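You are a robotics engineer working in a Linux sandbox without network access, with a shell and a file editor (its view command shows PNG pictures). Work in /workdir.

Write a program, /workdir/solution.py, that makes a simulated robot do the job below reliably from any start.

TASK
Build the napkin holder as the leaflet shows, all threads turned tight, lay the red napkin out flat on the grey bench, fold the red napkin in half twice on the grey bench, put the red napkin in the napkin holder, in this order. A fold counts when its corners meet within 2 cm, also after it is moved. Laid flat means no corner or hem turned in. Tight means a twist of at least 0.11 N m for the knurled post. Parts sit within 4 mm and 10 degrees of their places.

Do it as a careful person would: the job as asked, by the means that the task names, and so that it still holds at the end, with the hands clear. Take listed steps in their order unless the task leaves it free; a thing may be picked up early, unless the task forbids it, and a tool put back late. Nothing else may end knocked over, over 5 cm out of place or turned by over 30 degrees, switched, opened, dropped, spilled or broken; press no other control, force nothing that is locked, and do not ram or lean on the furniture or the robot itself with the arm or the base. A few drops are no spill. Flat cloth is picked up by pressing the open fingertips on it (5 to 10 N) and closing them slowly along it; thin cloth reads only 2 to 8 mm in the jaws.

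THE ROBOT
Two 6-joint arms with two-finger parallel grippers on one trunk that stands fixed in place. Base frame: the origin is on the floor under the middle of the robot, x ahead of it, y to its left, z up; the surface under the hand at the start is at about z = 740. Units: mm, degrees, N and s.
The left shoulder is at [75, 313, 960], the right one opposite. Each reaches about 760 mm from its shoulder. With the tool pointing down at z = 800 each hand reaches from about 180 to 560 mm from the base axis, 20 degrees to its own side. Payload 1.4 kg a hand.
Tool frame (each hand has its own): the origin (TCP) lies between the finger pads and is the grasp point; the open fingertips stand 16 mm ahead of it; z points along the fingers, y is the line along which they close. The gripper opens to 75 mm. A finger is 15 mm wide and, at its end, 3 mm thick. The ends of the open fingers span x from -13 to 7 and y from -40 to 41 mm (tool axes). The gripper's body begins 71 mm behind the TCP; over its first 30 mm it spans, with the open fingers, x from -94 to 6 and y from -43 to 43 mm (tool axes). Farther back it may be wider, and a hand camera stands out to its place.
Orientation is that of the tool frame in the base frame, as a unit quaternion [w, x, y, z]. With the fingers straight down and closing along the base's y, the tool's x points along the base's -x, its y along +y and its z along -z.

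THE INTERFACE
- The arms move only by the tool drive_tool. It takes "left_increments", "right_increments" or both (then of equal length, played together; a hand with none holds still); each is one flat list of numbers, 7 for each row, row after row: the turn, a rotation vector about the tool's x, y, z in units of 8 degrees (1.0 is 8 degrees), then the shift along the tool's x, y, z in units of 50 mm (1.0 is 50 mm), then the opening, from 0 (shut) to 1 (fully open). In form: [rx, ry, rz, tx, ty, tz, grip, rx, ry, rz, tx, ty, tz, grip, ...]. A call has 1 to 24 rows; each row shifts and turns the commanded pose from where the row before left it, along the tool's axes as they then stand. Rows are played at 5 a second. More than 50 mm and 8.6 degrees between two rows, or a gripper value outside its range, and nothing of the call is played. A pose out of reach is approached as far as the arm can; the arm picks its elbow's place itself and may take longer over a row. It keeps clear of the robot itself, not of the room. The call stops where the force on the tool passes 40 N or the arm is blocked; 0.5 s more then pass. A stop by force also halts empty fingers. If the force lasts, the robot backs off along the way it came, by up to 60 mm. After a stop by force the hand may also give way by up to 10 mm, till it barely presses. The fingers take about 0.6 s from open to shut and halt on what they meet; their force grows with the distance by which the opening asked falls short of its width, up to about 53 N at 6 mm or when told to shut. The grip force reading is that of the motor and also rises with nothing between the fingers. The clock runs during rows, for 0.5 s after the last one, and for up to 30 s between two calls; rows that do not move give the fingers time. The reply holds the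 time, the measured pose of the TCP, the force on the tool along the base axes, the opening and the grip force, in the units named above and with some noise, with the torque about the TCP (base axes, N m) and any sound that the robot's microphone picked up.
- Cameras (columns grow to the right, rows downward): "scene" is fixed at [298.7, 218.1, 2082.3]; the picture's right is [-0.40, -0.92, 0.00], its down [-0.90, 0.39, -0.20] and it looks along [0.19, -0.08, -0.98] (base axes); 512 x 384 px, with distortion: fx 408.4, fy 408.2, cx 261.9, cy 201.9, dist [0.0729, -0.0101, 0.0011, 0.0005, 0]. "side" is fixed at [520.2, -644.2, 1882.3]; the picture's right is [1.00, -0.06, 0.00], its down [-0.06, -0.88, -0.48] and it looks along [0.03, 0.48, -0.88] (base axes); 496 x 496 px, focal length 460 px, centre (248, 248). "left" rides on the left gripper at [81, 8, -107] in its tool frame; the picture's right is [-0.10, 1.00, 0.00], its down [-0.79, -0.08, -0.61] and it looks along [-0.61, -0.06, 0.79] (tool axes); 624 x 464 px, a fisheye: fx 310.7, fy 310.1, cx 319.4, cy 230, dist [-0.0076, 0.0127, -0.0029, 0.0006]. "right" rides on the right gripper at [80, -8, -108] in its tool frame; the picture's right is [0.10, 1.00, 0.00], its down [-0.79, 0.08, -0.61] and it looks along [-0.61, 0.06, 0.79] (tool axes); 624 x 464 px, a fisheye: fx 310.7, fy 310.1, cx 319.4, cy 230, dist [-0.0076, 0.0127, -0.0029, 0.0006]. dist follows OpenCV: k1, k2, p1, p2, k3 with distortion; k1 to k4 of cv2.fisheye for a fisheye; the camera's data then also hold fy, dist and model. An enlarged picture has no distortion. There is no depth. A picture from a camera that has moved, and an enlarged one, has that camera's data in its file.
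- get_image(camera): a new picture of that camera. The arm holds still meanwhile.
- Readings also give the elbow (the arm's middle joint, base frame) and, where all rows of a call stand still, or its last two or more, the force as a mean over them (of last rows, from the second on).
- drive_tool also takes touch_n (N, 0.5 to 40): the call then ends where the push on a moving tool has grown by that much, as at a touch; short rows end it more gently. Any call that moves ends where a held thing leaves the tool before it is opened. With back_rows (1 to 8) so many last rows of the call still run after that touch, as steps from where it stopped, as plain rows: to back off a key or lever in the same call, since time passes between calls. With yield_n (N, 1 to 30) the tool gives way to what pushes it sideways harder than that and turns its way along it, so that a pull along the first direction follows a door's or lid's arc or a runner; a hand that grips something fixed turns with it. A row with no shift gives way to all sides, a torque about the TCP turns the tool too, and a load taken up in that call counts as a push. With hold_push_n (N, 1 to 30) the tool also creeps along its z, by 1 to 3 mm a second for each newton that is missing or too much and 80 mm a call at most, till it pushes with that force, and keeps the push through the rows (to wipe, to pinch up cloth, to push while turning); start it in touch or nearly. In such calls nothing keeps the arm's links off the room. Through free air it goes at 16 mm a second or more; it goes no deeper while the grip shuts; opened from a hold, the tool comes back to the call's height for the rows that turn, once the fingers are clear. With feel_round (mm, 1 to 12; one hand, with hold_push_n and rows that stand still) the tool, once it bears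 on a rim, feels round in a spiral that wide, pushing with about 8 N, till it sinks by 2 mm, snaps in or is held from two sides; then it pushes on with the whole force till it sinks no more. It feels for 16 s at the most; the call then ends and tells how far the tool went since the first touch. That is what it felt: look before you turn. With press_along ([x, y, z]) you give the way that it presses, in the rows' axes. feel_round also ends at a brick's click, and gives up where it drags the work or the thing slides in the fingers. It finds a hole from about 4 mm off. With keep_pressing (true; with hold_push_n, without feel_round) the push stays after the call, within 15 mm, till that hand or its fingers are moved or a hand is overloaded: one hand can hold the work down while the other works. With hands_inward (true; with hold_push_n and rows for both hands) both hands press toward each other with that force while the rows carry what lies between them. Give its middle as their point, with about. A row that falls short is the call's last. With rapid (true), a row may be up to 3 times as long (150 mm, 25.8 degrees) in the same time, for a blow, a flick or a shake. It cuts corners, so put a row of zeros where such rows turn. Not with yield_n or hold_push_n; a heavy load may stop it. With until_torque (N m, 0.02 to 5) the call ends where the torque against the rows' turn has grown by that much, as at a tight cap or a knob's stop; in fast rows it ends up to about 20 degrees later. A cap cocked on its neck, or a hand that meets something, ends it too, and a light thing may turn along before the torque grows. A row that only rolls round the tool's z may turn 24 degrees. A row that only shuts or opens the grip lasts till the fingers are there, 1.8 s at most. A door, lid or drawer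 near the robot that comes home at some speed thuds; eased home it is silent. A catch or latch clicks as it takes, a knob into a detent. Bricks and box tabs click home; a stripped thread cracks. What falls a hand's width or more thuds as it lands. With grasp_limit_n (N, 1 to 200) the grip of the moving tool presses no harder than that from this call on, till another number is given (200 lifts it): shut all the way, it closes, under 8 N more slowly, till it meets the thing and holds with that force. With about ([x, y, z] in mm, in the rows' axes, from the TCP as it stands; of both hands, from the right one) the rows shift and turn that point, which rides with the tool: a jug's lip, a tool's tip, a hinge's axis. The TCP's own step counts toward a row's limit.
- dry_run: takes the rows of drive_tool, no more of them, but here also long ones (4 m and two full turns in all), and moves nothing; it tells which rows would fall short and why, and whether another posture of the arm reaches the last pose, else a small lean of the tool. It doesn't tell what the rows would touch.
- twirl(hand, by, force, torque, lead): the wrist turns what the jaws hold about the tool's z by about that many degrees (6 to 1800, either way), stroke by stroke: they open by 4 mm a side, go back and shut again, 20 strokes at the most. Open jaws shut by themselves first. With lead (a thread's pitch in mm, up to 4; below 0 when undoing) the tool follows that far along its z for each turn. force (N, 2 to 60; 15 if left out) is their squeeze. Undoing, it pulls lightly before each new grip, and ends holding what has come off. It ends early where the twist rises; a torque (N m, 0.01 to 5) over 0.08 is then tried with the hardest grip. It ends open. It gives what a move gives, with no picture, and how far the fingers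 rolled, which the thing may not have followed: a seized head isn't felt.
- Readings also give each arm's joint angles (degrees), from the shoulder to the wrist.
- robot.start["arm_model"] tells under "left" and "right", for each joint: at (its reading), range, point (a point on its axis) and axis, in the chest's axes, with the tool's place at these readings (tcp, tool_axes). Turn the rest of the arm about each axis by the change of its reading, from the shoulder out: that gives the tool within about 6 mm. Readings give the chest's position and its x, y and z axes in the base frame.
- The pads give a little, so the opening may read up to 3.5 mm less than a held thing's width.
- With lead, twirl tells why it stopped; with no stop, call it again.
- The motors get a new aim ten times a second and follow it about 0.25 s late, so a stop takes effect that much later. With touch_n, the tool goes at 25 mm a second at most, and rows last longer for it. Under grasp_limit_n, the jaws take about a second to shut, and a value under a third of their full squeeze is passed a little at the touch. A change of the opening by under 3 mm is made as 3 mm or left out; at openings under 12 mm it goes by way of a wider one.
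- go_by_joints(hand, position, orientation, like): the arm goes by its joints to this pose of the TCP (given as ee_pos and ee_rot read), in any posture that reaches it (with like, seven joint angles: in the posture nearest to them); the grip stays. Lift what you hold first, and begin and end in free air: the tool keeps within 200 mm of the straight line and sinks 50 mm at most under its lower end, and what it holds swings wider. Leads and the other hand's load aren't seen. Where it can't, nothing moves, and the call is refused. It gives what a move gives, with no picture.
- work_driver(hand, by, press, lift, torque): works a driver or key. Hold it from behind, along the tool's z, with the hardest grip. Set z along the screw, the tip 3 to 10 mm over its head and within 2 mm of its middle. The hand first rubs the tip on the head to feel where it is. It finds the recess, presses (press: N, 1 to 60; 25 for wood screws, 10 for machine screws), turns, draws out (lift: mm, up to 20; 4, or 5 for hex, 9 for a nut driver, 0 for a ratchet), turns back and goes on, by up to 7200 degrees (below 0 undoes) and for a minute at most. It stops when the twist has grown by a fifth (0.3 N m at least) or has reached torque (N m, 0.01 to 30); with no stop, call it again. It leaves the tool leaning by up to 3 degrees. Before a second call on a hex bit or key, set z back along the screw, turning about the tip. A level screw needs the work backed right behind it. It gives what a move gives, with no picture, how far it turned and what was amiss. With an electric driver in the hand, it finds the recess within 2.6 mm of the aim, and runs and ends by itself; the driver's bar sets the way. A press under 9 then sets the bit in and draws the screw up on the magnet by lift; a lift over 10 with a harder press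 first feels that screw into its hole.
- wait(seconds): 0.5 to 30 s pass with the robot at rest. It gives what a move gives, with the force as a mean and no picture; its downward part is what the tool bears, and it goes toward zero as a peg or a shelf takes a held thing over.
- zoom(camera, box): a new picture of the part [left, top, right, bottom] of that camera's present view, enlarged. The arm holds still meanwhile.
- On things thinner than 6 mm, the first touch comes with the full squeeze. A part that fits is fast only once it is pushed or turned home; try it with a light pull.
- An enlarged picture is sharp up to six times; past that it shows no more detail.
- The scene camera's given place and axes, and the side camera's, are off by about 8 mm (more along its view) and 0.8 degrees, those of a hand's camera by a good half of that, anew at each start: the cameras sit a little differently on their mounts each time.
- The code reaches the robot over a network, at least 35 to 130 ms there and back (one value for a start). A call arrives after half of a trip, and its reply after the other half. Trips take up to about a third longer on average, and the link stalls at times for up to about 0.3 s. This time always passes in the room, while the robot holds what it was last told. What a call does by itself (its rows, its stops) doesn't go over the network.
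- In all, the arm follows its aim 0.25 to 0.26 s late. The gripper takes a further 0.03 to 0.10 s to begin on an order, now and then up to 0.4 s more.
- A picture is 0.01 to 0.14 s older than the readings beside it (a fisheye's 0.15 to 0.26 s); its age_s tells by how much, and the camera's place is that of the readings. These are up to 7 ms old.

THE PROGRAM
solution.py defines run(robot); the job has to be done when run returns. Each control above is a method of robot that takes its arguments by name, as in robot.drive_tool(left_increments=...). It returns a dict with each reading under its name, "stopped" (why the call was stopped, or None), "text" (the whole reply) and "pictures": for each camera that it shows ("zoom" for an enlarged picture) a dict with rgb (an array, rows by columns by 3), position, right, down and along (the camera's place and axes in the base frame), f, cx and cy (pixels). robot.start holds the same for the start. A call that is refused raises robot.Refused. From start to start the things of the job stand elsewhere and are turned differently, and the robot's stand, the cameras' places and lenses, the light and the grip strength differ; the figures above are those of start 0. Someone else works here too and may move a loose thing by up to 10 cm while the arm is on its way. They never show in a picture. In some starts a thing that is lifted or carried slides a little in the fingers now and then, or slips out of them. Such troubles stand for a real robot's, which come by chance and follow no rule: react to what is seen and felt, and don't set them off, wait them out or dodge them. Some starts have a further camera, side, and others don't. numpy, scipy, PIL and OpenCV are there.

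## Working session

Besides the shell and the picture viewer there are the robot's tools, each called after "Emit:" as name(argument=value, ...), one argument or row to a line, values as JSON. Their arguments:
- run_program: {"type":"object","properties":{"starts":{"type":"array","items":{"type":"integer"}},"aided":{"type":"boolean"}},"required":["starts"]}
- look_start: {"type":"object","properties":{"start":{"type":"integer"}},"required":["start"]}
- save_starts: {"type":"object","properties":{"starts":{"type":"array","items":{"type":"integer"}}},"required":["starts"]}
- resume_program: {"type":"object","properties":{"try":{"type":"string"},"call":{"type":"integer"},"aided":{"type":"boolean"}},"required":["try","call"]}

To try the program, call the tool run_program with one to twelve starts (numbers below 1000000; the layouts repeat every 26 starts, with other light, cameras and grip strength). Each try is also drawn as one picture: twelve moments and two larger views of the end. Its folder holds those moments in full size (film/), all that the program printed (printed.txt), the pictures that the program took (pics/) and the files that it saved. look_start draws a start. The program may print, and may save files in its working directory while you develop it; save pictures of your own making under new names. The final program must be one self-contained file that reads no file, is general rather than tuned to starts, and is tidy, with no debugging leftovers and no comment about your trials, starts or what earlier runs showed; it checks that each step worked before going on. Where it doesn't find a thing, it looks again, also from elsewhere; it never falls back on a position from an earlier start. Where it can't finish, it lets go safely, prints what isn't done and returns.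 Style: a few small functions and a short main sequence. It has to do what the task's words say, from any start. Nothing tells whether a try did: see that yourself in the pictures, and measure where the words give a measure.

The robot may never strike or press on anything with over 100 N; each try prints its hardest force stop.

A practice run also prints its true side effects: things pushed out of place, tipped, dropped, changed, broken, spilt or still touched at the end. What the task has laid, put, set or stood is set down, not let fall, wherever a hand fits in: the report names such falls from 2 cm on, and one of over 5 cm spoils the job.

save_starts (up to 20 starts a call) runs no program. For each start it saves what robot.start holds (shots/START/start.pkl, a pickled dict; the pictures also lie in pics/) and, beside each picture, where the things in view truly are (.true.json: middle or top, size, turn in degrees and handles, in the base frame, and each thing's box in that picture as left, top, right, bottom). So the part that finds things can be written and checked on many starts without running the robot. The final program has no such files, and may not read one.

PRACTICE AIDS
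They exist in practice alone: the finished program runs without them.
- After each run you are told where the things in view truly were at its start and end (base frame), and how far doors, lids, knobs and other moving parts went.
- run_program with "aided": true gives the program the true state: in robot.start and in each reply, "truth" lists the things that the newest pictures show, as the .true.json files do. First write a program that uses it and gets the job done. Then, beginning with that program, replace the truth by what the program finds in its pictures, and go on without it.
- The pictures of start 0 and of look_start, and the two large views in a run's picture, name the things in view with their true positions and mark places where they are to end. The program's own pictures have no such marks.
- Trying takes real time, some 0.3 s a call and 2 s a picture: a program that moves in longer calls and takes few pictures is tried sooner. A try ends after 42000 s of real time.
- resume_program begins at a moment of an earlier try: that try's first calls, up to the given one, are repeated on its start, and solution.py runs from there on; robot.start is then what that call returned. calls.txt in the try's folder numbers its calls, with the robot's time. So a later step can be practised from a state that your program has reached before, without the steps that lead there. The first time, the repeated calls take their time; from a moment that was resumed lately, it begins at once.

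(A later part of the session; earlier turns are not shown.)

```bash
cd /workdir && cat src/b_robot.py src/c_plan.py && cat dev/devtail.py
```

```text
# ---------------------------------------------------------------- moving the arms

JAW_SPAN = 75.0
JOINT_STIFFNESS = np.array([1.2, 1.2, 1.2, 0.3, 0.2, 0.2])  # N m per degree
FLEX = 0.35  # mm per N by which the arm bends beyond its motors


class Hand:
    """One arm. Poses are true ones: the motors' readings corrected by `offsets` and `base`."""

    def __init__(self, rig, name, side):
        self.rig, self.name, self.side = rig, name, side
        self.offsets, self.base = np.zeros(6), np.zeros(3)
        self.update(rig.robot.start)
        self.command = self.read.copy()
        self.opening = self.width
        self.mount = inv(self.read) @ View(rig.robot.start["pictures"][name]).pose
        self.part = self.grip = self.grasp = None

    def update(self, reply):
        w, x, y, z = reply[self.name + "_ee_rot"]
        self.read = pose(reply[self.name + "_ee_pos"], Rotation.from_quat([x, y, z, w]).as_matrix())
        self.width = reply[self.name + "_grip_width"]
        self.force = np.array(reply.get(self.name + "_mean force", reply[self.name + "_wrist_force"]))

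    def true(self, read):
        q = inverse(self.side, read)
        return moved(forward(self.side, q + self.offsets) @ inv(forward(self.side, q)) @ read, self.base)

    def motors(self, tool):
        """What the motors read at one or many true poses."""
        q = self.joints(tool)
        return forward(self.side, q) @ inv(forward(self.side, q + self.offsets)) @ moved(tool, -self.base)

    def joints(self, tools):
        """Motor angles for one or many true poses."""
        tools = np.array(tools)
        tools[..., :3, 3] -= self.base
        return inverse(self.side, tools) - self.offsets

    def slack(self, tools):
        return joint_slack(self.joints(tools))

    @property
    def pose(self):
        return self.true(self.read)

    @property
    def aim(self):
        return self.true(self.command)

    def line(self, goal, step=45.0, start=None):
        """Poses along the straight way to the goal."""
        start = self.aim if start is None else start
        length, angle = apart(start, goal)
        count = int(max(1, np.ceil(length / step), np.ceil(angle / 7.5)))
        return [blend(start, goal, (i + 1) / count) for i in range(count)]

    def arc(self, goal, start=None):
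        """Poses along the way on which all joints turn evenly."""
        start = self.aim if start is None else start
        q0, q1 = self.joints(start), self.joints(goal)
        count = max(2, int(np.abs(q1 - q0).max() / 7))
        while True:
            path = [moved(forward(self.side, q + self.offsets), self.base) for q in np.linspace(q0, q1, count + 1)]
            steps = np.array([apart(a, b) for a, b in zip(path, path[1:])]).max(0) / [45, 7.5]
            if steps.max() <= 1:
                return path[1:]
            count = max(count + 1, int(count * steps.max()))

    def rows(self, path):
        """Turn (pose, opening) pairs into increments, and advance the commanded pose."""
        out = []
        for goal, opening in path:
            if self.slack(goal) < -8:
                raise Mishap(f"the {self.name} hand cannot reach {at(goal).round()}")
            command = self.motors(goal)
            step = untwist(inv(self.command) @ command)
            out += [*(step[3:] / 8), *(step[:3] / 50), np.clip(opening / JAW_SPAN, 0, 1)]
            self.command, self.opening = command, opening
        return [float(v) for v in out]

    def follow(self, poses, opening=None, **options):
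        opening = self.opening if opening is None else opening
        return self.rig.drive({self: [(p, opening) for p in poses]}, **options)

    def go(self, goal, step=45.0, opening=None, **options):
        return self.follow(self.line(goal, step), opening, **options)

    def nudge(self, by, step=45.0, **options):
        return self.go(moved(self.aim, by), step, **options)

    def jaws(self, opening, **options):
        """Set the opening and give the fingers time."""
        self.follow([self.aim] * 2, opening, **options)
        return self.width

    def settle(self, goal, within=1.0, tries=5):
        return self.rig.settle({self: goal}, within, tries)

    def corrected(self, goal, gain=0.8, most=18.0):
        """The aim that should bring the soft joints from where they rest to the goal."""
        q = self.joints(self.aim) + gain * (self.joints(goal) - self.joints(self.pose))
        aim = moved(forward(self.side, q + self.offsets), self.base) if joint_slack(q) > 0 else goal
        return aim if apart(aim, goal)[0] < most else goal

    def pushing(self, tool, force, point=(0, 0, 0)):
        """The aim that makes the soft joints bear on something at this pose with a force at a point of the tool."""
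        q = self.joints(tool) + self.offsets
        ways = [carry(forward(self.side, q + 0.01 * e) - forward(self.side, q), point) for e in np.eye(6)]
        torques = np.array(ways) @ force / np.radians(0.01) / 1000
        return moved(forward(self.side, q + torques / JOINT_STIFFNESS), self.base)

    def picture(self):
        return self.mounted(self.rig.picture(self.name))

    def mounted(self, view):
        view.hand, view.tool, view.width = self, self.pose, self.width
        view.pose = view.tool @ self.mount
        return view


class Rig:
    """The robot with both hands and its cameras."""

    def __init__(self, robot):
        self.robot = robot
        self.left, self.right = Hand(self, "left", 1), Hand(self, "right", -1)
        self.hands = (self.left, self.right)
        self.scene_pose = View(robot.start["pictures"]["scene"]).pose
        self.heard = ""

    def other(self, hand):
        return self.left if hand is self.right else self.right

    def update(self, reply):
        for hand in self.hands:
            hand.update(reply)
            if hand.part is not None:
                hand.part.pose = hand.pose @ hand.grasp
        self.reply = reply
        self.heard += reply.get("heard") or ""
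        return reply

    def drive(self, paths, **options):
        """Play (pose, opening) pairs for one or both hands; returns why they were cut short, if they were."""
        count = max(len(path) for path in paths.values())
        paths = {hand: [(hand.aim, None)] + path + path[-1:] * (count - len(path)) for hand, path in paths.items()}
        longest = np.array([47.0, 8.1]) * (3 if options.get("rapid") else 1)
        cuts = np.max([[np.ceil(apart(a, b) / longest + 1e-6).max() for (a, _), (b, _) in zip(path, path[1:])] for path in paths.values()], 0)
        paths = {hand: [(blend(a, b, (i + 1) / n), opening) for (a, _), (b, opening), n in zip(path, path[1:], cuts) for i in range(int(n))]
                 for hand, path in paths.items()}
        for first in range(0, int(cuts.sum()), 24):
            rows = {hand.name + "_increments": hand.rows(path[first:first + 24]) for hand, path in paths.items()}
            reply = self.update(self.robot.drive_tool(**rows, **options))
            if reply["stopped"] or "hand out of reach" in reply["text"]:
                for hand in paths:
                    hand.command = hand.read.copy()
                return reply["stopped"] or "out of reach"
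        return None

    def settle(self, goals, within=1.0, tries=5):
        """Correct the aims till the hands rest at their goals."""
        for _ in range(tries):
            off = {hand: goal for hand, goal in goals.items()
                   if np.any(np.array(apart(hand.pose, goal)) > [within, 0.5 * within])}
            if not off:
                break
            self.drive({hand: [(p, hand.opening) for p in hand.line(hand.corrected(goal))] for hand, goal in off.items()})

    def picture(self, camera):
        return View(self.robot.get_image(camera=camera)["pictures"][camera])

    def overview(self):
        view = self.picture("scene")
        view.pose = self.scene_pose
        return view

    def zoom(self, view, points, least=80):
        """An enlarged picture of the part of a view that holds the points."""
        pixels = np.clip(view.project(points), 0, view.size)
        half = np.maximum(np.ptp(pixels, axis=0) / 2 + 6, least / 2 * view.size / view.size.max())
        half = np.minimum(half, view.size / 2)
        middle = np.clip((pixels.min(0) + pixels.max(0)) / 2, half, view.size - half)
        corners = [int(round(v)) for v in np.r_[middle - half, middle + half]]
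        camera = view.hand.name if view.hand else "scene"
        near = View(self.robot.zoom(camera=camera, box=corners)["pictures"]["zoom"])
        near.pose, near.hand, near.tool, near.width = view.pose, view.hand, view.tool, view.width
        return near


# ---------------------------------------------------------------- the room, and ways through it

TRUNK = [Block(shift(0, 0, 822), (148, 420, 22), 21), Block(shift(0, 0, 1000), (0, 0, 600), 45)]
TRUNK += [Block(shift(60, y, 900), (0, 0, 80), 68) for y in (-300, 300)]


class Room:
    """What is known of the bench and the things on it."""

    def __init__(self, robot):
        self.rig = Rig(robot)
        self.bench = self.holder = self.board = None
        self.parts, self.heap, self.clutter = [], [], []
        self.mishaps, self.chance = 0, np.random.default_rng(0)

    def whims(self, shape):
        """Random additions to the scores of plans, so that after mishaps other plans get their turn."""
        return self.chance.normal(0, min(self.mishaps, 4), shape)

    def fixtures(self):
        """The bench, and walls that may stand beside and behind it."""
        x, y = BENCH_SIZE / 2
        return [Block(self.bench @ shift(z=-200), (x, y, 200)), Block(self.bench @ shift(y=y + 215), (2000, 200, 2000)),
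                Block(self.bench @ shift(x=x + 200), (200, 2000, 2000))]

    def obstacles(self, without=()):
        blocks = self.fixtures() + self.heap + self.clutter
        if self.holder is not None:
            blocks += [Block(self.holder, (HOLDER_HALF, HOLDER_HALF, HOLDER_TOP)), Block(self.board, (*BOARD_HALF, BOARD_TOP))]
            blocks += [capsule(*carry(self.board, [(x, y, 5), (x, y, 24)]), 8) for x in (-35, 35) for y in (-22, 140)]
            blocks += [capsule(*carry(self.holder, [(x, y, 5), (x, y, SOCKET_TOP - 6)]), 7)
                       for x in (-SOCKET_X, SOCKET_X) for y in (-SOCKET_Y, SOCKET_Y)]
            blocks += [Block(self.holder @ shift(y=SLOT_Y), (39, 6, SLOT_TOP)), Block(self.board @ shift(y=-128), (24, 7, 22))]
            blocks += [Block(self.holder @ shift(x, STUD_Y), (0, 0, STUD_TOP - 3), 3) for x in (-STUD_X, STUD_X)]
            blocks += [Block(self.board @ shift(x, -75), (0, 0, 16), 3) for x in (-41, 41)]
        for part in self.parts:
            if part not in without and part.pose is not None:
                blocks += part.blocks()
        return blocks

    def clearance(self, hand, tools, width=None, without=(), other=None, load=True):
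        """For each tool pose, the least distance from the hand and its load to anything else."""
        tools = np.asarray(tools).reshape(-1, 4, 4)
        balls = hand_balls(hand.opening if width is None else width)
        if hand.part is not None and load:
            balls = np.r_[balls, place_balls(hand.grasp, hand.part.balls)]
        points, least = place_balls(tools, balls)[..., :3], trunk_gap(hand, tools, balls)
        for block in self.obstacles([*without, hand.part]):
            near = norm(tools[:, :3, 3] - block.centre) < block.reach + 340
            if near.any():
                least[near] = np.minimum(least[near], (block.distance(points[near]) - balls[:, 3]).min(1))
        partner = self.rig.other(hand)
        if other is not False:
            theirs = arm_balls(partner, partner.aim if other is None else other) + [0, 0, 0, 20]
            theirs = theirs[theirs[:, 3] > 29]
            least = np.minimum(least, (norm(points[:, balls[:, 3] > 9, None] - theirs[:, :3])
                                       - balls[balls[:, 3] > 9, 3:] - theirs[:, 3]).min((1, 2)))
        return least


def place_balls(poses, balls):
    """Balls carried by one or many poses."""
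    centres = balls[:, :3] @ np.swapaxes(poses[..., :3, :3], -1, -2) + poses[..., None, :3, 3]
    return np.concatenate([centres, np.broadcast_to(balls[:, 3:], (*centres.shape[:-1], 1))], -1)


def trunk_gap(hand, tools, balls):
    """The room left to the robot's own trunk, which it keeps clear of by its motors' readings."""
    points = place_balls(hand.motors(tools), balls)[..., :3]
    return np.min([block.distance(points) - balls[:, 3] for block in TRUNK], (0, -1))


def ball_gap(a, b):
    """The least distance from one or many sets of balls to another."""
    return (norm(a[..., None, :3] - b[:, :3]) - a[..., None, 3] - b[:, 3]).min((-1, -2))


def arm_balls(hand, tool, width=None):
    upper, fore, wrist, _ = arm_frames(hand.side, hand.joints(tool))
    links = np.r_[np.linspace(at(upper), at(fore), 5), np.linspace(at(fore), at(wrist), 5)]
    return np.r_[place_balls(tool, hand_balls(hand.opening if width is None else width)), np.c_[links, np.full(10, 64.0)]]


def route(room, hand, goal, margin):
    """A free way through the air to the goal, as poses."""
    start = hand.aim
    ends = room.clearance(hand, [start, goal])
    best, best_gap = None, -np.inf
    aside, chance = hand.side * 110 * Y + 40 * Z, room.chance
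    ways = [(0, 0, 0), (50 * Z, 50 * Z, 0), (0, 90 * Z, 0), (90 * Z, 0, 0), (110 * Z, 110 * Z, 0), (0, aside, 0), (aside, 0, 0), (aside, aside, 0),
            (-80 * start[:3, 2], 0, 0), (0, -80 * goal[:3, 2], 0), (-80 * start[:3, 2], -80 * goal[:3, 2], 0), (60 * Z, 60 * Z, 1), (0, 0, 1)]
    ways += [(chance.normal(aside / 3, 60) * (i % 3 != 0), chance.normal(aside / 3, 60) * (i % 3 != 1), i % 2) for i in range(90)]
    for leave, arrive, by_home in ways:
        stops = [moved(start, leave), *[rest_pose(hand)] * by_home, moved(goal, arrive)]
        if np.any(hand.slack(stops) < np.minimum(0.5, hand.slack([start, *[start] * by_home, goal]) - 0.1)):
            continue
        path = hand.line(stops[0]) if np.any(leave) else []
        for a, b in zip(stops, stops[1:]):
            path += hand.arc(b, a)
        path += hand.line(goal, start=stops[-1]) if np.any(arrive) else []
        dense = [blend(a, b, share) for a, b in zip([start] + path, path) for share in (0.5, 1.0)]
        gone = np.array([[apart(p, end)[0] for end in (start, goal)] for p in dense])
        wanted = np.minimum(margin, (ends - 2 + 0.15 * gone).min(1))
        gap = (room.clearance(hand, dense) - wanted).min()
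        if gap > best_gap:
            best, best_gap = path, gap
        if gap >= 0:
            break
    if best_gap < 4 - margin:
        raise Mishap(f"no free way for the {hand.name} hand to {at(goal).round()}")
    return best


def travel(room, hand, goal, opening=None):
    """Move a hand through the air; where it is held up, it tries a wider way."""
    if np.any(np.array(apart(hand.aim, hand.pose)) > (30, 10)):
        hand.command = hand.read.copy()
    for margin in (12, 30, 50):
        path = route(room, hand, goal, margin)
        hand.follow(path + path[-1:], opening)
        if np.all(np.array(apart(hand.pose, goal)) < np.array((9, 2.2)) * (1 if margin == 12 else 1.6)):
            return
        hand.command = hand.read.copy()
    raise Mishap(f"the {hand.name} hand is blocked")


def rest_pose(hand):
    return shift(290, 340 * hand.side, 960) @ DOWN


def park_pose(room, hand):
    """A pose far to the hand's own side, clear of the walls."""
    for y, yaw in ((470, 30), (470, 0), (445, 0), (420, 0), (395, 0), (370, 0)):
        tool = shift(200, y * hand.side, 980) @ turn(Z, yaw * hand.side) @ DOWN
        balls = place_balls(tool, hand_balls(JAW_SPAN))
        if min((wall.distance(balls[:, :3]) - balls[:, 3]).min() for wall in room.fixtures()) > 20:
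            break
    return tool


def park(room, *hands):
    """Move hands out of the scene camera's way."""
    for hand in hands:
        if apart(hand.aim, park_pose(room, hand))[0] > 15:
            travel(room, hand, park_pose(room, hand))


def attitudes(tilts=(0, 15, 30, 45), step=15):
    """Tool orientations that lean from straight down by the given angles."""
    leans = [np.eye(4)] * (0 in tilts) + [turn(turn(Z, a)[:3, 0], t) for t in tilts if t for a in range(0, 360, 30)]
    return np.array([lean @ turn(Z, yaw) @ DOWN for lean in leans for yaw in range(0, 360, step)])


ATTITUDES = attitudes((0, 15, 30, 45, 60, 75))


def lookouts(room, hand, point, distances, lowest=850.0, gaze=(-0.3, 0, 1)):
    """Free, reachable tool poses whose camera has the point in the open part of its picture."""
    tools = np.concatenate([ATTITUDES] * len(distances))
    sight = np.repeat(distances, len(ATTITUDES))[:, None] * unit(gaze) + at(hand.mount)
    tools[:, :3, 3] = point - np.einsum("nij,nj->ni", tools[:, :3, :3], sight)
    tools = tools[(hand.slack(tools) > 5) & (tools[:, 2, 3] > lowest)]
    return tools[room.clearance(hand, tools, JAW_SPAN if hand.part is None else None) > 25] if len(tools) else tools


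def gaze_of(hand, tools, point):
    return unit(point - (tools @ hand.mount)[..., :3, 3])


def look_at(room, hand, point, distance, along=-Z, lowest=850.0):
    """Move a hand's camera so that it sees the point along about the given direction."""
    for stretch in (1.0, 1.3, 1.7, 2.3):
        tools = lookouts(room, hand, point, [distance * stretch], lowest)
        if len(tools):
            effort = np.abs(hand.joints(tools) - hand.joints(hand.aim)).sum(1)
            travel(room, hand, tools[np.argmax(gaze_of(hand, tools, point) @ unit(along) - effort / 1500)])
            return hand.picture()
    raise Mishap(f"the {hand.name} hand cannot look at {point.round()}")


import pickle as _pk, time as _tm
np.set_printoptions(precision=1, suppress=True, linewidth=170)
class _Log:
    """dev wrapper: records every call"""
    def __init__(s, robot):
        s._r = robot; s.start = robot.start; s.Refused = robot.Refused; s.n = 0; s.last = robot.start; s.truth = robot.start.get('truth', [])
        s.f = open('calls.pkl', 'wb'); _pk.dump(('start', {}, robot.start), s.f); s.t0 = _tm.time()
    def __getattr__(s, name):
        def call(**k):
            r = getattr(s._r, name)(**k); s.n += 1; s.last = r
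            if 'truth' in r: s.truth = r['truth']
            _pk.dump((name, k, r), s.f); s.f.flush()
            if r.get('stopped'): print('   [%d stopped] %s' % (s.n, r['stopped'][:150]))
            for key in r:
                if 'sound' in key or 'heard' in key: print('   [%d %s] %s' % (s.n, key, r[key]))
            return r
        return call
def things(rig, name):
    return [t for t in rig.robot.truth if t['name'] == name]
class _P(_pk.Pickler):
    def persistent_id(s, o):
        if isinstance(o, _Log): return 'robot'
        if isinstance(o, type) and globals().get(o.__name__) is o: return 'G:' + o.__name__
    def reducer_override(s, o):
        if globals().get(type(o).__name__) is type(o) and not isinstance(o, _Log):
            d = dict(o.__dict__)
            if isinstance(o, View): d['tones'] = {}
            return (object.__new__, (type(o),), d)
        return NotImplemented
def checkpoint(room, name, extra=None):
    n = room.rig.robot.n
    with open(f'ck_{n}.pkl', 'wb') as f: _P(f).dump((room, extra, n))
    print(f'[checkpoint {name}: call {n}]')
def restore(robot, run, n):
    class U(_pk.Unpickler):
        def persistent_load(s, i): return robot if i == 'robot' else globals()[i[2:]]
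    room, extra, robot.n = U(open(f'/workdir/runs/{run}/ck_{n}.pkl', 'rb')).load()
    return room, extra
def keep(view, name):
    cv2.imwrite(name + '.png', view.rgb[..., ::-1])
    d = {k: v for k, v in view.__dict__.items() if k not in ('tones', 'hand')}; d['hand'] = view.hand.name if view.hand else None
    _pk.dump(d, open(name + '.pk', 'wb'))
import os as _os
def start_no(): return int(_os.getcwd().split('start')[-1].split('_')[0])
def surveyed(robot):
    """dev: survey with cache per start number"""
    path = f'/workdir/cache/{start_no()}.pkl'
    room = Room(robot); rig = room.rig
    if _os.path.exists(path):
        d = _pk.load(open(path, 'rb'))
        room.bench, room.holder, room.board, rig.scene_pose = d['room']
        for h in rig.hands: h.offsets, h.base, h.mount = d[h.name]
        for h in rig.hands: h.follow(h.arc(rest_pose(h)) + [rest_pose(h)])
    else:
        survey(room)
        _pk.dump({'room': (room.bench, room.holder, room.board, rig.scene_pose), **{h.name: (h.offsets, h.base, h.mount) for h in rig.hands}}, open(path, 'wb'))
    robot.get_image(camera='scene')
    t = [t for t in robot.truth if t['name'] == 'napkin holder' and 'centre' in t]
    b = [t for t in robot.truth if t['name'] == 'rail board']
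    room.off = np.zeros(3)
    if t: room.off[:2] = (at(room.holder) - t[0]['centre'])[:2] if not b else ((at(room.holder) - t[0]['centre'] + at(room.board) - b[0]['centre']) / 2)[:2]
    return room
def true_corners(room):
    room.rig.robot.get_image(camera='scene')
    n = things(room.rig, 'red napkin')[0]
    return np.array(n['own_corners']) + room.off, n['lies_open']
def see(room, name=None, low=(180, -330), high=(760, 400)):
    rig = room.rig; v = rig.overview()
    if not hasattr(room, 'grey'):
        P = Plan(v, 740, (0, -900), (1000, 600), 10.0); room.grey = np.median(P.logs[P.seen & within(P.points, room.bench, BENCH_SIZE / 2)], 0)
    z = rig.zoom(v, box((low[0], high[0]), (low[1], high[1]), (740,)))
    z.truth = [t for t in rig.robot.truth if t['name'] == 'red napkin']; z.grey = room.grey; z.off = room.off
    if name: keep(z, name)
    return Cloth(room, z)
def clock(room, what):
    print(f'{what}: sim {room.rig.reply["time"]:.0f} real {_tm.time() - room.rig.robot.t0:.0f} call {room.rig.robot.n}')
import traceback as _tb, builtins as _bi
_logf = open('log.txt', 'w')
def print(*a, **k):
    _bi.print(*a, file=_logf, flush=True)
def say(*a):
    print(*a); _bi.print(*a)
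def guard(f):
    def run(robot):
        try: f(_Log(robot))
        except Exception as e:
            print(_tb.format_exc()); say('EXC', repr(e)[:150], [f'{x.name}:{x.lineno}' for x in _tb.extract_tb(e.__traceback__)[-4:]])
    return run
_tn = [0]
def trace(sights, name):
    sights = sights if isinstance(sights, list) else [sights]
    for v in {id(s.view): s.view for s in sights}.values():
        im = v.rgb.copy()
        for s in sights:
            if s.view is not v: continue
            for u in v.pixels(s.contour(4.0)[0]): cv2.circle(im, tuple(int(a * 16) for a in u), 14, (255, 0, 255), -1, cv2.LINE_AA, 4)
            if len(s.rays):
                for u, o in zip(v.pixels(s.rays), np.abs(s.misses()) < 2.5 * s.noise): cv2.circle(im, tuple(int(a * 16) for a in u), 14, (0, 255, 0) if o else (255, 0, 0), -1, cv2.LINE_AA, 4)
        cv2.putText(im, f'{_tn[0]} {name}', (4, v.size[1] - 8), 0, 0.7, (255, 255, 0), 2)
        cv2.imwrite(f't{_tn[0]:03d}.jpg', im[..., ::-1]); print(f'   t{_tn[0]} {name}'); _tn[0] += 1
def truth_of(room, part):
    name = {'post': 'knurled post', 'rail': 'wire rail'}.get(part.kind.name, part.kind.name)
    c = [t for t in things(room.rig, name) if 'centre' in t]
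    if not c: return 'no truth'
    t = min(c, key=lambda t: norm(t['centre'] - part.middle))
    return f"err {part.middle - t['centre'] - getattr(room, 'off', 0)} tilt {np.degrees(np.arccos(part.pose[2, 2])):.0f}/{t['tilt']}"
def truth_at(room, part, seat):
    name = {'post': 'knurled post', 'rail': 'wire rail'}.get(part.kind.name, part.kind.name)
    c = [t for t in things(room.rig, name) if 'centre' in t]; H = [t for t in things(room.rig, 'napkin holder') if 'centre' in t]
    if not c or not H: return 'no truth'
    t = min(c, key=lambda t: norm(t['centre'] - part.middle)); H = flat_pose(*H[0]['centre'][:2], H[0]['yaw'])
    S = min(H @ part.seat @ part.kind.turns, key=lambda s: apart(s, seat)[1])
    return f"E {carry(inv(seat), part.middle) - carry(inv(S), t['centre'])} tilt {np.degrees(np.arccos((inv(seat) @ part.pose)[2, 2])):.0f}/{t['tilt']}"
```

```bash
cd /workdir && grep -n "^def \|^class " src/f_assemble.py src/d_survey.py src/e_parts.py && sed -n '/^def persist/,/^def [a-z_]*(.*NEVER/p' src/f_assemble.py | head -150
```

```text
src/f_assemble.py:12:def backed(tools, by):
src/f_assemble.py:16:def seat_margins(room, part, grips):
src/f_assemble.py:25:def seating_grips(room, part):
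src/f_assemble.py:34:def gaps_beside(kind, grasp, width, numbers):
src/f_assemble.py:42:def plan_meeting(room, giver, part, grasp, width, numbers, merits):
src/f_assemble.py:74:def pick_margins(room, hand, part, without=()):
src/f_assemble.py:90:def choose_pick(room, hand, part, wanted):
src/f_assemble.py:110:def run_in(hand, tool, opening):
src/f_assemble.py:118:def close_on(room, hand, part, number, opening):
src/f_assemble.py:129:def lift_out(room, hand, part, in_stands):
src/f_assemble.py:150:def swung(rail, view):
src/f_assemble.py:171:def check_grasp(room, hand):
src/f_assemble.py:190:def grounded(room, part, view):
src/f_assemble.py:197:def look_closely(room, part, view):
src/f_assemble.py:207:def take(room, hand, part, number, opening):
src/f_assemble.py:218:def pick_up(room, part):
src/f_assemble.py:239:def first_to_take(room, part):
src/f_assemble.py:250:def release(room, hand, spare=10.0):
src/f_assemble.py:256:def put_down(room, hand):
src/f_assemble.py:279:def pass_on(room, part):
src/f_assemble.py:309:def sight_holder(room, view, hiding=(), reaches=NEAR_SEARCH):
src/f_assemble.py:322:def watch(room, part, seat):
src/f_assemble.py:335:def sight_seat(room, part):
src/f_assemble.py:360:def held_well(hand):
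src/f_assemble.py:366:def over_seat(room, part):
src/f_assemble.py:386:def hover(room, part, seat, height):
src/f_assemble.py:395:def probes(kind):
src/f_assemble.py:403:def push_in(room, part, seat, depth):
src/f_assemble.py:427:def stands_in(room, part):
src/f_assemble.py:436:def strokes(hand, seat):
src/f_assemble.py:444:def screw_on(room, part, seat):
src/f_assemble.py:474:def click_in(room, part, seat):
src/f_assemble.py:493:def slot_in(room, part, seat):
src/f_assemble.py:508:def workable(room, holder, spare):
src/f_assemble.py:524:def lane(room, holder):
src/f_assemble.py:529:def dragged(holder, point, by):
src/f_assemble.py:536:def plan_drag(room):
src/f_assemble.py:556:def drag_holder(room):
src/f_assemble.py:574:def fit_step(room, part):
src/f_assemble.py:596:def find_again(room, part):
src/f_assemble.py:607:def persist(room, what, step, recover, most=10):
src/f_assemble.py:626:def build_holder(room):
src/d_survey.py:8:class Plan:
src/d_survey.py:26:def best_rectangle(plan, score, half, band, yaws):
src/d_survey.py:41:def within(points, centre, half):
src/d_survey.py:45:def find_bench(view):
src/d_survey.py:54:def bench_colours(plan, bench):
src/d_survey.py:60:def own_hand(view, camera):
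src/d_survey.py:65:def oriented(view, guess, turns, mark, look, before):
src/d_survey.py:78:def sight_boards(room):
src/d_survey.py:98:def find_boards(room):
src/d_survey.py:111:def calibrate_mount(hand, views):
src/d_survey.py:119:class Calibration:
src/d_survey.py:171:def varied_lookouts(room, hand, point, distances, count):
src/d_survey.py:184:def survey(room):
src/e_parts.py:5:def grips_along(place, width, spins=(0,), leans=(0,), depth=4.0):
src/e_parts.py:11:class Kind:
src/e_parts.py:27:def post_kind():
src/e_parts.py:39:def rail_wire():
src/e_parts.py:48:def rail_kind():
src/e_parts.py:58:def plate_kind():
src/e_parts.py:71:class Part:
src/e_parts.py:86:def list_parts(room):
src/e_parts.py:97:def shaded(plan, view, balls):
src/e_parts.py:107:def bench_plan(room, view, z, cell):
src/e_parts.py:117:def disc(radius):
src/e_parts.py:121:def heap_blocks(plan, mask, height):
src/e_parts.py:132:def find_clutter(room):
src/e_parts.py:146:def template(kind, lying, ray, cell):
src/e_parts.py:158:def likeness(room, plan, look):
src/e_parts.py:168:def spots(room, part, view):
src/e_parts.py:189:def bedded(room, kind, where):
src/e_parts.py:204:def screens(room, view, camera, but):
src/e_parts.py:213:def outskirts(part, margin):
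src/e_parts.py:217:def enlarge(room, view, part, margin):
src/e_parts.py:221:def match(room, part, near, mm, degrees, axes=np.eye(4)):
src/e_parts.py:242:def measure(room, part, view, mm, degrees, axes=np.eye(4), least=0.62):
src/e_parts.py:251:def sight_board(room, view):
src/e_parts.py:260:def right_way_up(view, plate):
src/e_parts.py:266:def spot(room, part, view, whole):
src/e_parts.py:281:def search(room, part):
src/e_parts.py:304:def place_holder(room, seen):
src/e_parts.py:311:def place_board(room, board):
src/e_parts.py:318:def relocate(room):
def persist(room, what, step, recover, most=10):
    """Take steps till one tells that the thing is done; after a mishap, recover first."""
    room.mishaps, amiss = 0, False
    for _ in range(3 * most):
        try:
            if amiss:
                recover()
            amiss = False
            if step():
                return
        except Mishap as mishap:
            print(f"Trying again: {mishap}.")
            room.mishaps, amiss = room.mishaps + 1, True
        if room.mishaps > most:
            break
        checkpoint(room, what)
    raise Failed(f"I could not {what}")


def build_holder(room):
    """Fit the parts in the leaflet's order."""
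    list_parts(room)
    for part in room.parts[:2]:
        persist(room, "find both posts", lambda: search(room, part) or True, lambda: relocate(room), 3)
    if lane(room, room.holder) < LANE:
        persist(room, "make room", lambda: drag_holder(room) or True, lambda: relocate(room))
    for part in room.parts:
        persist(room, f"fit a {part.kind.name}", lambda: fit_step(room, part), lambda: find_again(room, part))
```

```bash
cd /workdir && ls runs | tail -30 && cat dev/lands.py && cat dev/pick.py && cat dev/grid.py && ls cache
```

```text
063_start3
063_start5
063_start6
063_start9
064_start3
065_start3
066_start3
067_start3
068_start3
069_start3
070_start3
071_start3
072_start3
073_start3
074_start3
075_start3
076_start3
077_start3
078_start3
079_start3
080_start3
081_start3
082_start3
083_start3
084_start3
085_start3
086_start3
087_start3
088_start3
089_start3
# lands.py RUN... : lower corners before each rapid pull, and how they landed
from vc import *
import glob,re
rows=[]
for run in sys.argv[1:]:
  for d in sorted(glob.glob(f'/workdir/runs/{run}_start*')):
    r=d.split('/')[-1]; C=calls(r); log=open(d+'/log.txt').read()
    cks=[(int(n),k) for k,n in re.findall(r'checkpoint (\w+): call (\d+)',log)]
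    def tc(n):
        t=[t for t in C[n][2].get('truth',[]) if t['name']=='red napkin']
        return np.array(t[0]['own_corners']) if t else None
    for n,(name,a,rep) in enumerate(C):
        if a.get('rapid') and 'left_increments' in a and 'right_increments' in a:
            nxt=[k for m,k in cks if m>n]
            if not nxt or nxt[0][0]!='r' or tc(n-1) is None: continue
            b=C[n-1][2]; H=np.array([b['left_ee_pos'],b['right_ee_pos']]); E=np.array([rep['left_ee_pos'],rep['right_ee_pos']])
            way=np.sign((E-H)[:,0].mean()); T=tc(n-1); low=np.argsort(T[:,2])[:2]
            if T[low,2].max()>830: continue
            c=cl(r,nxt[0]); 
            for i in low:
                dep=c.read(c.depth,c.tc[i:i+1,:2])[0]
                h=H[np.argmin(abs(H[:,1]-T[i,1]))]
                # tuck = how far the true corner lies from the outline's nearest sharp tip
                tip=min(c.tips,key=lambda t:norm(t.place-c.tc[i,:2]))
                rows.append((r,nxt[0],int(way),len(a['left_increments'])//7,T[i,2]-740,(T[i,0]-H[:,0].mean())*way,abs(T[i,1]-H[:,1].mean()),norm(tip.place-c.tc[i,:2])))
import pickle; pickle.dump(rows,open('/tmp/lands.pkl','wb'))
for way in (1,-1):
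    R=np.array([r[3:] for r in rows if r[2]==way]); print('way',way,len(R),'rows',np.bincount(R[:,0].astype(int)))
    for lo,hi in ((-9,2),(2,6),(6,12),(12,20),(20,35),(35,55),(55,99)):
        m=(R[:,1]>lo)&(R[:,1]<=hi)
        if m.any(): print(f'  z {lo}..{hi}: n {m.sum()} clean {(R[m,4]<9).mean():.2f} tucks',np.sort(R[m,4]).round().astype(int)[::max(1,m.sum()//14)], 'fwd',np.percentile(R[m,2],[10,50,90]).round())
# pick.py RUN cols size start/name[:label] ...  -> a.png (name@ = plan view)
import sys,os
from vc import *
run,cols,size=sys.argv[1],int(sys.argv[2]),int(sys.argv[3])
tiles=[]
for it in sys.argv[4:]:
    it,_,lab=it.partition(':'); s,n=it.split('/'); r=f'{run}_start{s}'; tile=np.zeros((size,size,3),np.uint8)
    if os.path.exists(f'/workdir/runs/{r}/{n.rstrip("@")}.png'):
        if n.endswith('@'):
            c=cl(r,n[:-1]); im=drawcloth(c,c.tc,1,28); n+=' %.2f'%c.open
        else: im=np.array(Image.open(f'/workdir/runs/{r}/{n}.png').convert('RGB'))
        k=size/max(*im.shape[:2],430*('@' in n)); im=cv2.resize(im,None,fx=k,fy=k,interpolation=cv2.INTER_AREA)[:size,:size]; tile[:im.shape[0],:im.shape[1]]=im
        cv2.putText(tile,f'{s} {n} {lab}',(2,size-5),0,.45,(255,255,0),1)
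    tiles.append(tile)
while len(tiles)%cols: tiles.append(np.zeros((size,size,3),np.uint8))
save('/workdir/a.png',np.vstack([np.hstack(tiles[i:i+cols]) for i in range(0,len(tiles),cols)]))
# grid.py "runs" names... : one row per try
from vc import *
def T(r,n,size=380):
    tile=np.zeros((290,size,3),np.uint8)
    if not os.path.exists(f'/workdir/runs/{r}/{n.rstrip("@")}.png'): return tile
    if n.endswith('@'): c=cl(r,n[:-1]); im=drawcloth(c,c.tc,1,28)
    else: im=np.array(Image.open(f'/workdir/runs/{r}/{n}.png').convert('RGB'))
    if 'side' in n: im=im[90:330,110:414]
    k=min(size/im.shape[1],290/im.shape[0],1.3); im=cv2.resize(im,None,fx=k,fy=k,interpolation=cv2.INTER_AREA)[:290,:size]; tile[:im.shape[0],:im.shape[1]]=im
    cv2.putText(tile,f'{r} {n}',(2,285),0,.5,(255,255,0),1); return tile
save('/workdir/a.png',np.vstack([np.hstack([T(r,n) for n in sys.argv[2:]]) for r in sys.argv[1].split()]))
0.pkl
1.pkl
10.pkl
11.pkl
12.pkl
13.pkl
14.pkl
15.pkl
16.pkl
17.pkl
18.pkl
19.pkl
2.pkl
20.pkl
21.pkl
22.pkl
23.pkl
24.pkl
25.pkl
3.pkl
4.pkl
5.pkl
6.pkl
7.pkl
8.pkl
9.pkl
```

```bash
cd /workdir && sed -n 505,606p src/f_assemble.py; sed -n 128,146p src/e_parts.py; sed -n 300,326p src/e_parts.py; sed -n 184,205p src/d_survey.py
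```

```text
LANE = 435.0


def workable(room, holder, spare):
    """Whether the right hand reaches all the empty seats of the holder at this pose, with some mm to spare."""
    hand = room.rig.right
    holder = moved(holder, spare * unit((at(holder) - shoulder(hand.side)) * [1, 1, 0]))
    for part in room.parts:
        if part.kind is POST and not part.fast:
            if len(strokes(hand, holder @ part.seat)) < 8:
                return False
        elif not part.fast:
            tools = ((holder @ part.seat @ part.kind.turns)[:, None] @ part.kind.grips[:part.kind.last]).reshape(-1, 4, 4)
            good = (np.minimum(hand.slack(tools), hand.slack(moved(tools, 45 * Z))) > 3) & (tools[:, 2, 2] < -0.7)
            if not np.any(good & (trunk_gap(hand, tools, hand_balls(16)) > 5)):
                return False
    return True


def lane(room, holder):
    """The width of bench that is left for the napkin between the holder and the board."""
    return carry(inv(room.bench) @ room.board, BOARD[0].points)[:, 1].min() - carry(inv(room.bench) @ holder, HOLDER[0].points)[:, 1].max()


def dragged(holder, point, by):
    """Where the holder ends when one point of it is dragged."""
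    lever = point - at(holder)
    swing = np.degrees(np.cross(lever, by)[2] / (lever[:2] @ lever[:2] + 170 ** 2))
    return pose(point + by) @ turn(Z, swing) @ pose(-point) @ holder


def plan_drag(room):
    """The socket grip, in the holder's frame, and the shortest drag that bring the holder within reach and make room for the napkin."""
    hand = room.rig.right
    sockets = box((-SOCKET_X, SOCKET_X), (-SOCKET_Y, SOCKET_Y), (HOLDER_TOP + 4,))
    for width, far, way, socket in itertools.product((LANE + 20, LANE - 20, 0), range(20, 181, 15), (180, 160, 200, 140, 220, 120, 240, 100, 260, 80, 280, 0), sockets):
        by = far * turn(Z, way)[:3, 0]
        holder = dragged(room.holder, carry(room.holder, socket), by)
        rim = carry(holder, box(*[np.linspace(-HOLDER_HALF, HOLDER_HALF, 5)] * 2, (8,)))
        free = within(rim, room.bench, BENCH_SIZE / 2 + 25).all() and all(block.distance(rim).min() > -10 for block in room.heap)
        if free and lane(room, holder) > width and workable(room, holder, 22):
            tools = pose(carry(room.holder, socket)) @ attitudes((0, 15)) @ shift(z=-16)
            slack = np.min([hand.slack(t) for t in (tools, backed(tools, LOOK_BACK), moved(tools, by), moved(backed(tools, 45), by))], 0)
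            tools = tools[slack > 4]
            tools = tools[room.clearance(hand, tools, 32, other=False) > 1] if len(tools) else tools
            if len(tools):
                inward = unit(at(room.holder) - carry(room.holder, socket))
                return inv(room.holder) @ tools[np.argmax(-tools[:, :3, 0] @ inward - 10 * tools[:, 2, 2])], by
    raise Failed("the holder cannot be brought within reach")


def drag_holder(room):
    """Pull the holder along by one of its sockets."""
    hand = room.rig.right
    grip, by = plan_drag(room)
    print("   drag", at(grip), by)
    travel(room, hand, backed(room.holder @ grip, LOOK_BACK), 50)
    tool = sight_holder(room, hand.picture())[0].value @ grip
    run_in(hand, tool, 32)
    if 11 < hand.jaws(0) < 20:
        for goal in hand.line(moved(hand.pose, by), 20, hand.pose) + [moved(hand.pose, by)]:
            hand.go(hand.corrected(goal, 0.9, 70), 12)
        place_holder(room, dragged(room.holder, carry(tool, (0, 0, 16)), (at(hand.pose) - at(tool)) * [1, 1, 0]))
        hand.go(hand.pose)
    release(room, hand, 16)
    hand.go(backed(hand.aim, 30), opening=50)
    sight_holder(room, hand.picture(), reaches=WIDE_SEARCH)


def fit_step(room, part):
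    """Take the next step with a part, from whichever hand has it."""
    left, right = room.rig.hands
    if not workable(room, room.holder, -4 if right.part or left.part else 4):
        if right.part:
            put_down(room, right)
        drag_holder(room)
    elif not left.part and not right.part:
        pick_up(room, first_to_take(room, part))
    elif part not in (left.part, right.part):
        put_down(room, left if left.part else right)
    elif left.part:
        pass_on(room, part)
    elif not held_well(right):
        put_down(room, right)
    else:
        room.rig.heard = ""
        part.fast = {POST: screw_on, RAIL: click_in, PLATE: slot_in}[part.kind](room, part, over_seat(room, part))
        place_holder(room, room.holder)
    return part.fast


def find_again(room, part):
    """Look anew at the bench and at the part; a held one that gives trouble is laid down, to be taken afresh."""
    relocate(room)
    for hand in room.rig.hands:
        if hand.part and check_grasp(room, hand) and room.mishaps % 3:
            return
        if hand.part:
            return put_down(room, hand)
    search(room, part)


            blocks.append(Block(flat_pose(*middle, angle), (*(np.array(size) / 2 - 25), height - 30), 30))
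    return blocks


def find_clutter(room):
    """Note the napkin's heap and whatever else stands on the bench as obstacles."""
    plan = bench_plan(room, room.rig.overview(), BENCH_Z, 5.0)
    room.grey = np.median(plan.logs[plan.seen], 0)
    red, yellow, light = bench_colours(plan, room.bench)
    rough = ndimage.maximum_filter(light, 3) - ndimage.minimum_filter(light, 3)
    free = ndimage.binary_erosion(plan.seen, iterations=4) & ~within(plan.points, room.holder, HOLDER_HALF + 15)
    free &= ~within(plan.points, room.board, BOARD_HALF + 15)
    napkin, teal = free & (red > 0.3) & (red > 1.8 * yellow), free & (red < -0.2)
    others = free & ((np.hypot(red, yellow) > 0.2) | (rough > 0.22)) & ~ndimage.binary_dilation(napkin | teal, iterations=5)
    room.heap = heap_blocks(plan, napkin, 34)
    room.clutter = heap_blocks(plan, teal, 90) + heap_blocks(plan, others, 280)


def template(kind, lying, ray, cell):
    part.pose = last
    raise Mishap(f"a {part.kind.name} is nowhere to be seen")


def place_holder(room, seen):
    room.holder = flat_pose(*at(seen)[:2], heading(seen[:3, 0]))
    for part in room.parts:
        if part.fast:
            part.pose = room.holder @ part.seat


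def place_board(room, board):
    room.board = board
    for part in room.parts:
        if part.on_board:
            part.pose = board @ part.stand


def relocate(room):
    """Look anew at the whole bench, where things may have been moved."""
    holder, board = find_boards(room)
    if np.any(np.array(apart(holder, room.holder)) > (8, 2)):
        place_holder(room, holder)
    if np.any(np.array(apart(board, room.board)) > (8, 2.5)):
        place_board(room, board)
    park(room, *room.rig.hands)
    find_clutter(room)
def survey(room):
    """Find the bench, the holder and the parts board, and calibrate arms and cameras on them."""
    rig = room.rig
    room.bench = find_bench(View(rig.robot.start["pictures"]["scene"]))
    room.holder, room.board = find_boards(room)
    calibration = Calibration(room)
    for hand, own, far in ((rig.right, "holder", "board"), (rig.left, "board", "holder")):
        views = [look_at(room, hand, at(getattr(room, own)), 380, lowest=900)]
        for opening in (40, JAW_SPAN):
            hand.jaws(opening)
            views.append(hand.picture())
        calibrate_mount(hand, views)
        good = 0
        for name, distances, count in ((own, (300, 400), 6), (far, (450, 560), 2)):
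            for tool in varied_lookouts(room, hand, at(getattr(room, name)), distances, count):
                with contextlib.suppress(Failed):
                    travel(room, hand, tool)
                good += calibration.add(hand.picture(), name, WIDE_SEARCH if good < 3 else NEAR_SEARCH)
        if good < 3:
            raise Failed(f"the {hand.name} camera does not show the boards")
        park(room, hand)
    calibration.add_scene()
```

```bash
cd /workdir && tail -22 runs/063_start19/log.txt | cut -c1-220; cat dev/vc.py; ls tests dev
```

```text
0.26 r
Traceback (most recent call last):
  File "solution.py", line 2517, in run
    try: f(_Log(robot))
         ~^^^^^^^^^^^^^
  File "solution.py", line 2609, in run
    c = look(room, f'r{k}'); story.append(f'{c.open}'); tag[0] = f'r{k}'
  File "solution.py", line 2564, in look
    c = find_napkin(room); z = room.rig.last_zoom
  File "solution.py", line 2073, in find_napkin
    park(room, *room.rig.hands)
    ~~~~^^^^^^^^^^^^^^^^^^^^^^^
  File "solution.py", line 802, in park
    travel(room, hand, park_pose(room, hand))
    ~~~~~~^^^^^^^^^^^^^^^^^^^^^^^^^^^^^^^^^^^
  File "solution.py", line 776, in travel
    path = route(room, hand, goal, margin)
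  File "solution.py", line 767, in route
    raise Mishap(f"no free way for the {hand.name} hand to {at(goal).round()}")
<run_path>.Mishap: no free way for the right hand to [ 200. -470.  980.]

EXC Mishap('no free way for the right hand to [ 200. -470.  980.]') ['find_napkin:2073', 'park:802', 'travel:776', 'route:767']
import os
from util import *
def cl(run,name):
    v=kept(run,name); low,high=v.on_level(box((0,v.size[0]-1),(0,v.size[1]-1),(0,))[:,:2],742).min(0)[:2],v.on_level(box((0,v.size[0]-1),(0,v.size[1]-1),(0,))[:,:2],742).max(0)[:2]
    c=Cloth(Plan(v,742,np.maximum(low,(120,-800)),np.minimum(high,(900,600)),1.0),v.grey); c.tc=(np.array(v.truth[0]['own_corners'])+v.off)[:,:2] if v.truth else []; c.open=v.truth[0]['lies_open'] if v.truth else 0
    c.marks=getattr(v,'marks',[])
    return c
def drawcloth(c,extra=(),scale=1.0,pad=40):
    im=c.plan.rgb.copy(); P=lambda p: tuple(int(round(v)) for v in c.plan.cells(p)[::-1])
    for p in c.outline[::3]: im[P(p)[::-1]]=(255,255,0)
    for t in c.tips:
        cv2.circle(im,P(t.place),2,(0,0,255),-1)
        if t.true>0.05: cv2.putText(im,'%d'%(t.true*100),P(t.place-14*unit(t.ways.sum(0))+[4,-10]),0,.5,(0,0,160),2)
    for i,p in enumerate(extra): cv2.circle(im,P(p),4,(0,255,0),1); cv2.putText(im,str(i),P(p),0,.5,(0,255,255),1)
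    for a,b in getattr(c,'marks',[]): cv2.line(im,P(a),P(b),(255,255,255),2)
    u=c.plan.cells(c.outline); a=np.maximum(u.min(0)-pad,0).astype(int); b=(u.max(0)+pad).astype(int)
    return cv2.resize(im[a[0]:b[0],a[1]:b[1]],None,fx=scale,fy=scale,interpolation=cv2.INTER_CUBIC)
dev:
a.png
b.png
blk.py
built.py
c2.py
c3.py
clut.py
coarse.py
devtail.py
dims.py
drags.py
drapes.py
drift.py
f2.py
feas.py
fingers.py
foldplan.py
grid.py
h2.py
h3.py
holder.py
hov.py
kin0.py
kin1.py
lands.py
lanes.py
layouts.py
lengths.py
lib.py
m.sh
midtest.py
mis.sh
mont.py
moves.py
pick.py
pinches.py
pinchtrace.py
plans.py
plates.py
poses.pkl
pv.py
railfail.py
railseat.py
railt.py
rows.sh
s7.py
s8.py
s9.py
seats.py
short.py
show.py
side.py
size.py
snaps.py
spots.py
spreadplan.py
stiff.py
stowmap.py
sub.py
swings.py
t.sh
t1.py
t2.py
tail.py
tipdata.py
util.py
vc.py
when.py
zoomcheck.py

tests:
air1.py
asm1.py
asm2.py
calib.py
close.py
cloth0.py
cloth1.py
cloth2.py
cloth3.py
cloth_common.py
common.py
common_old.py
dry1.py
dry2.py
dry3.py
edgelab.py
find1.py
flat1.py
flat2.py
flat3.py
flat4.py
fling1.py
fold1.py
fold2.py
fold3.py
fold4.py
fold5.py
hang.py
look3.py
meetlab.py
pinch1.py
pinch2.py
pinchlab.py
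shake1.py
side1.py
spread1.py
stow1.py
stow2.py
survey.py
twolab.py
twolab1.py
twolab2.py
```

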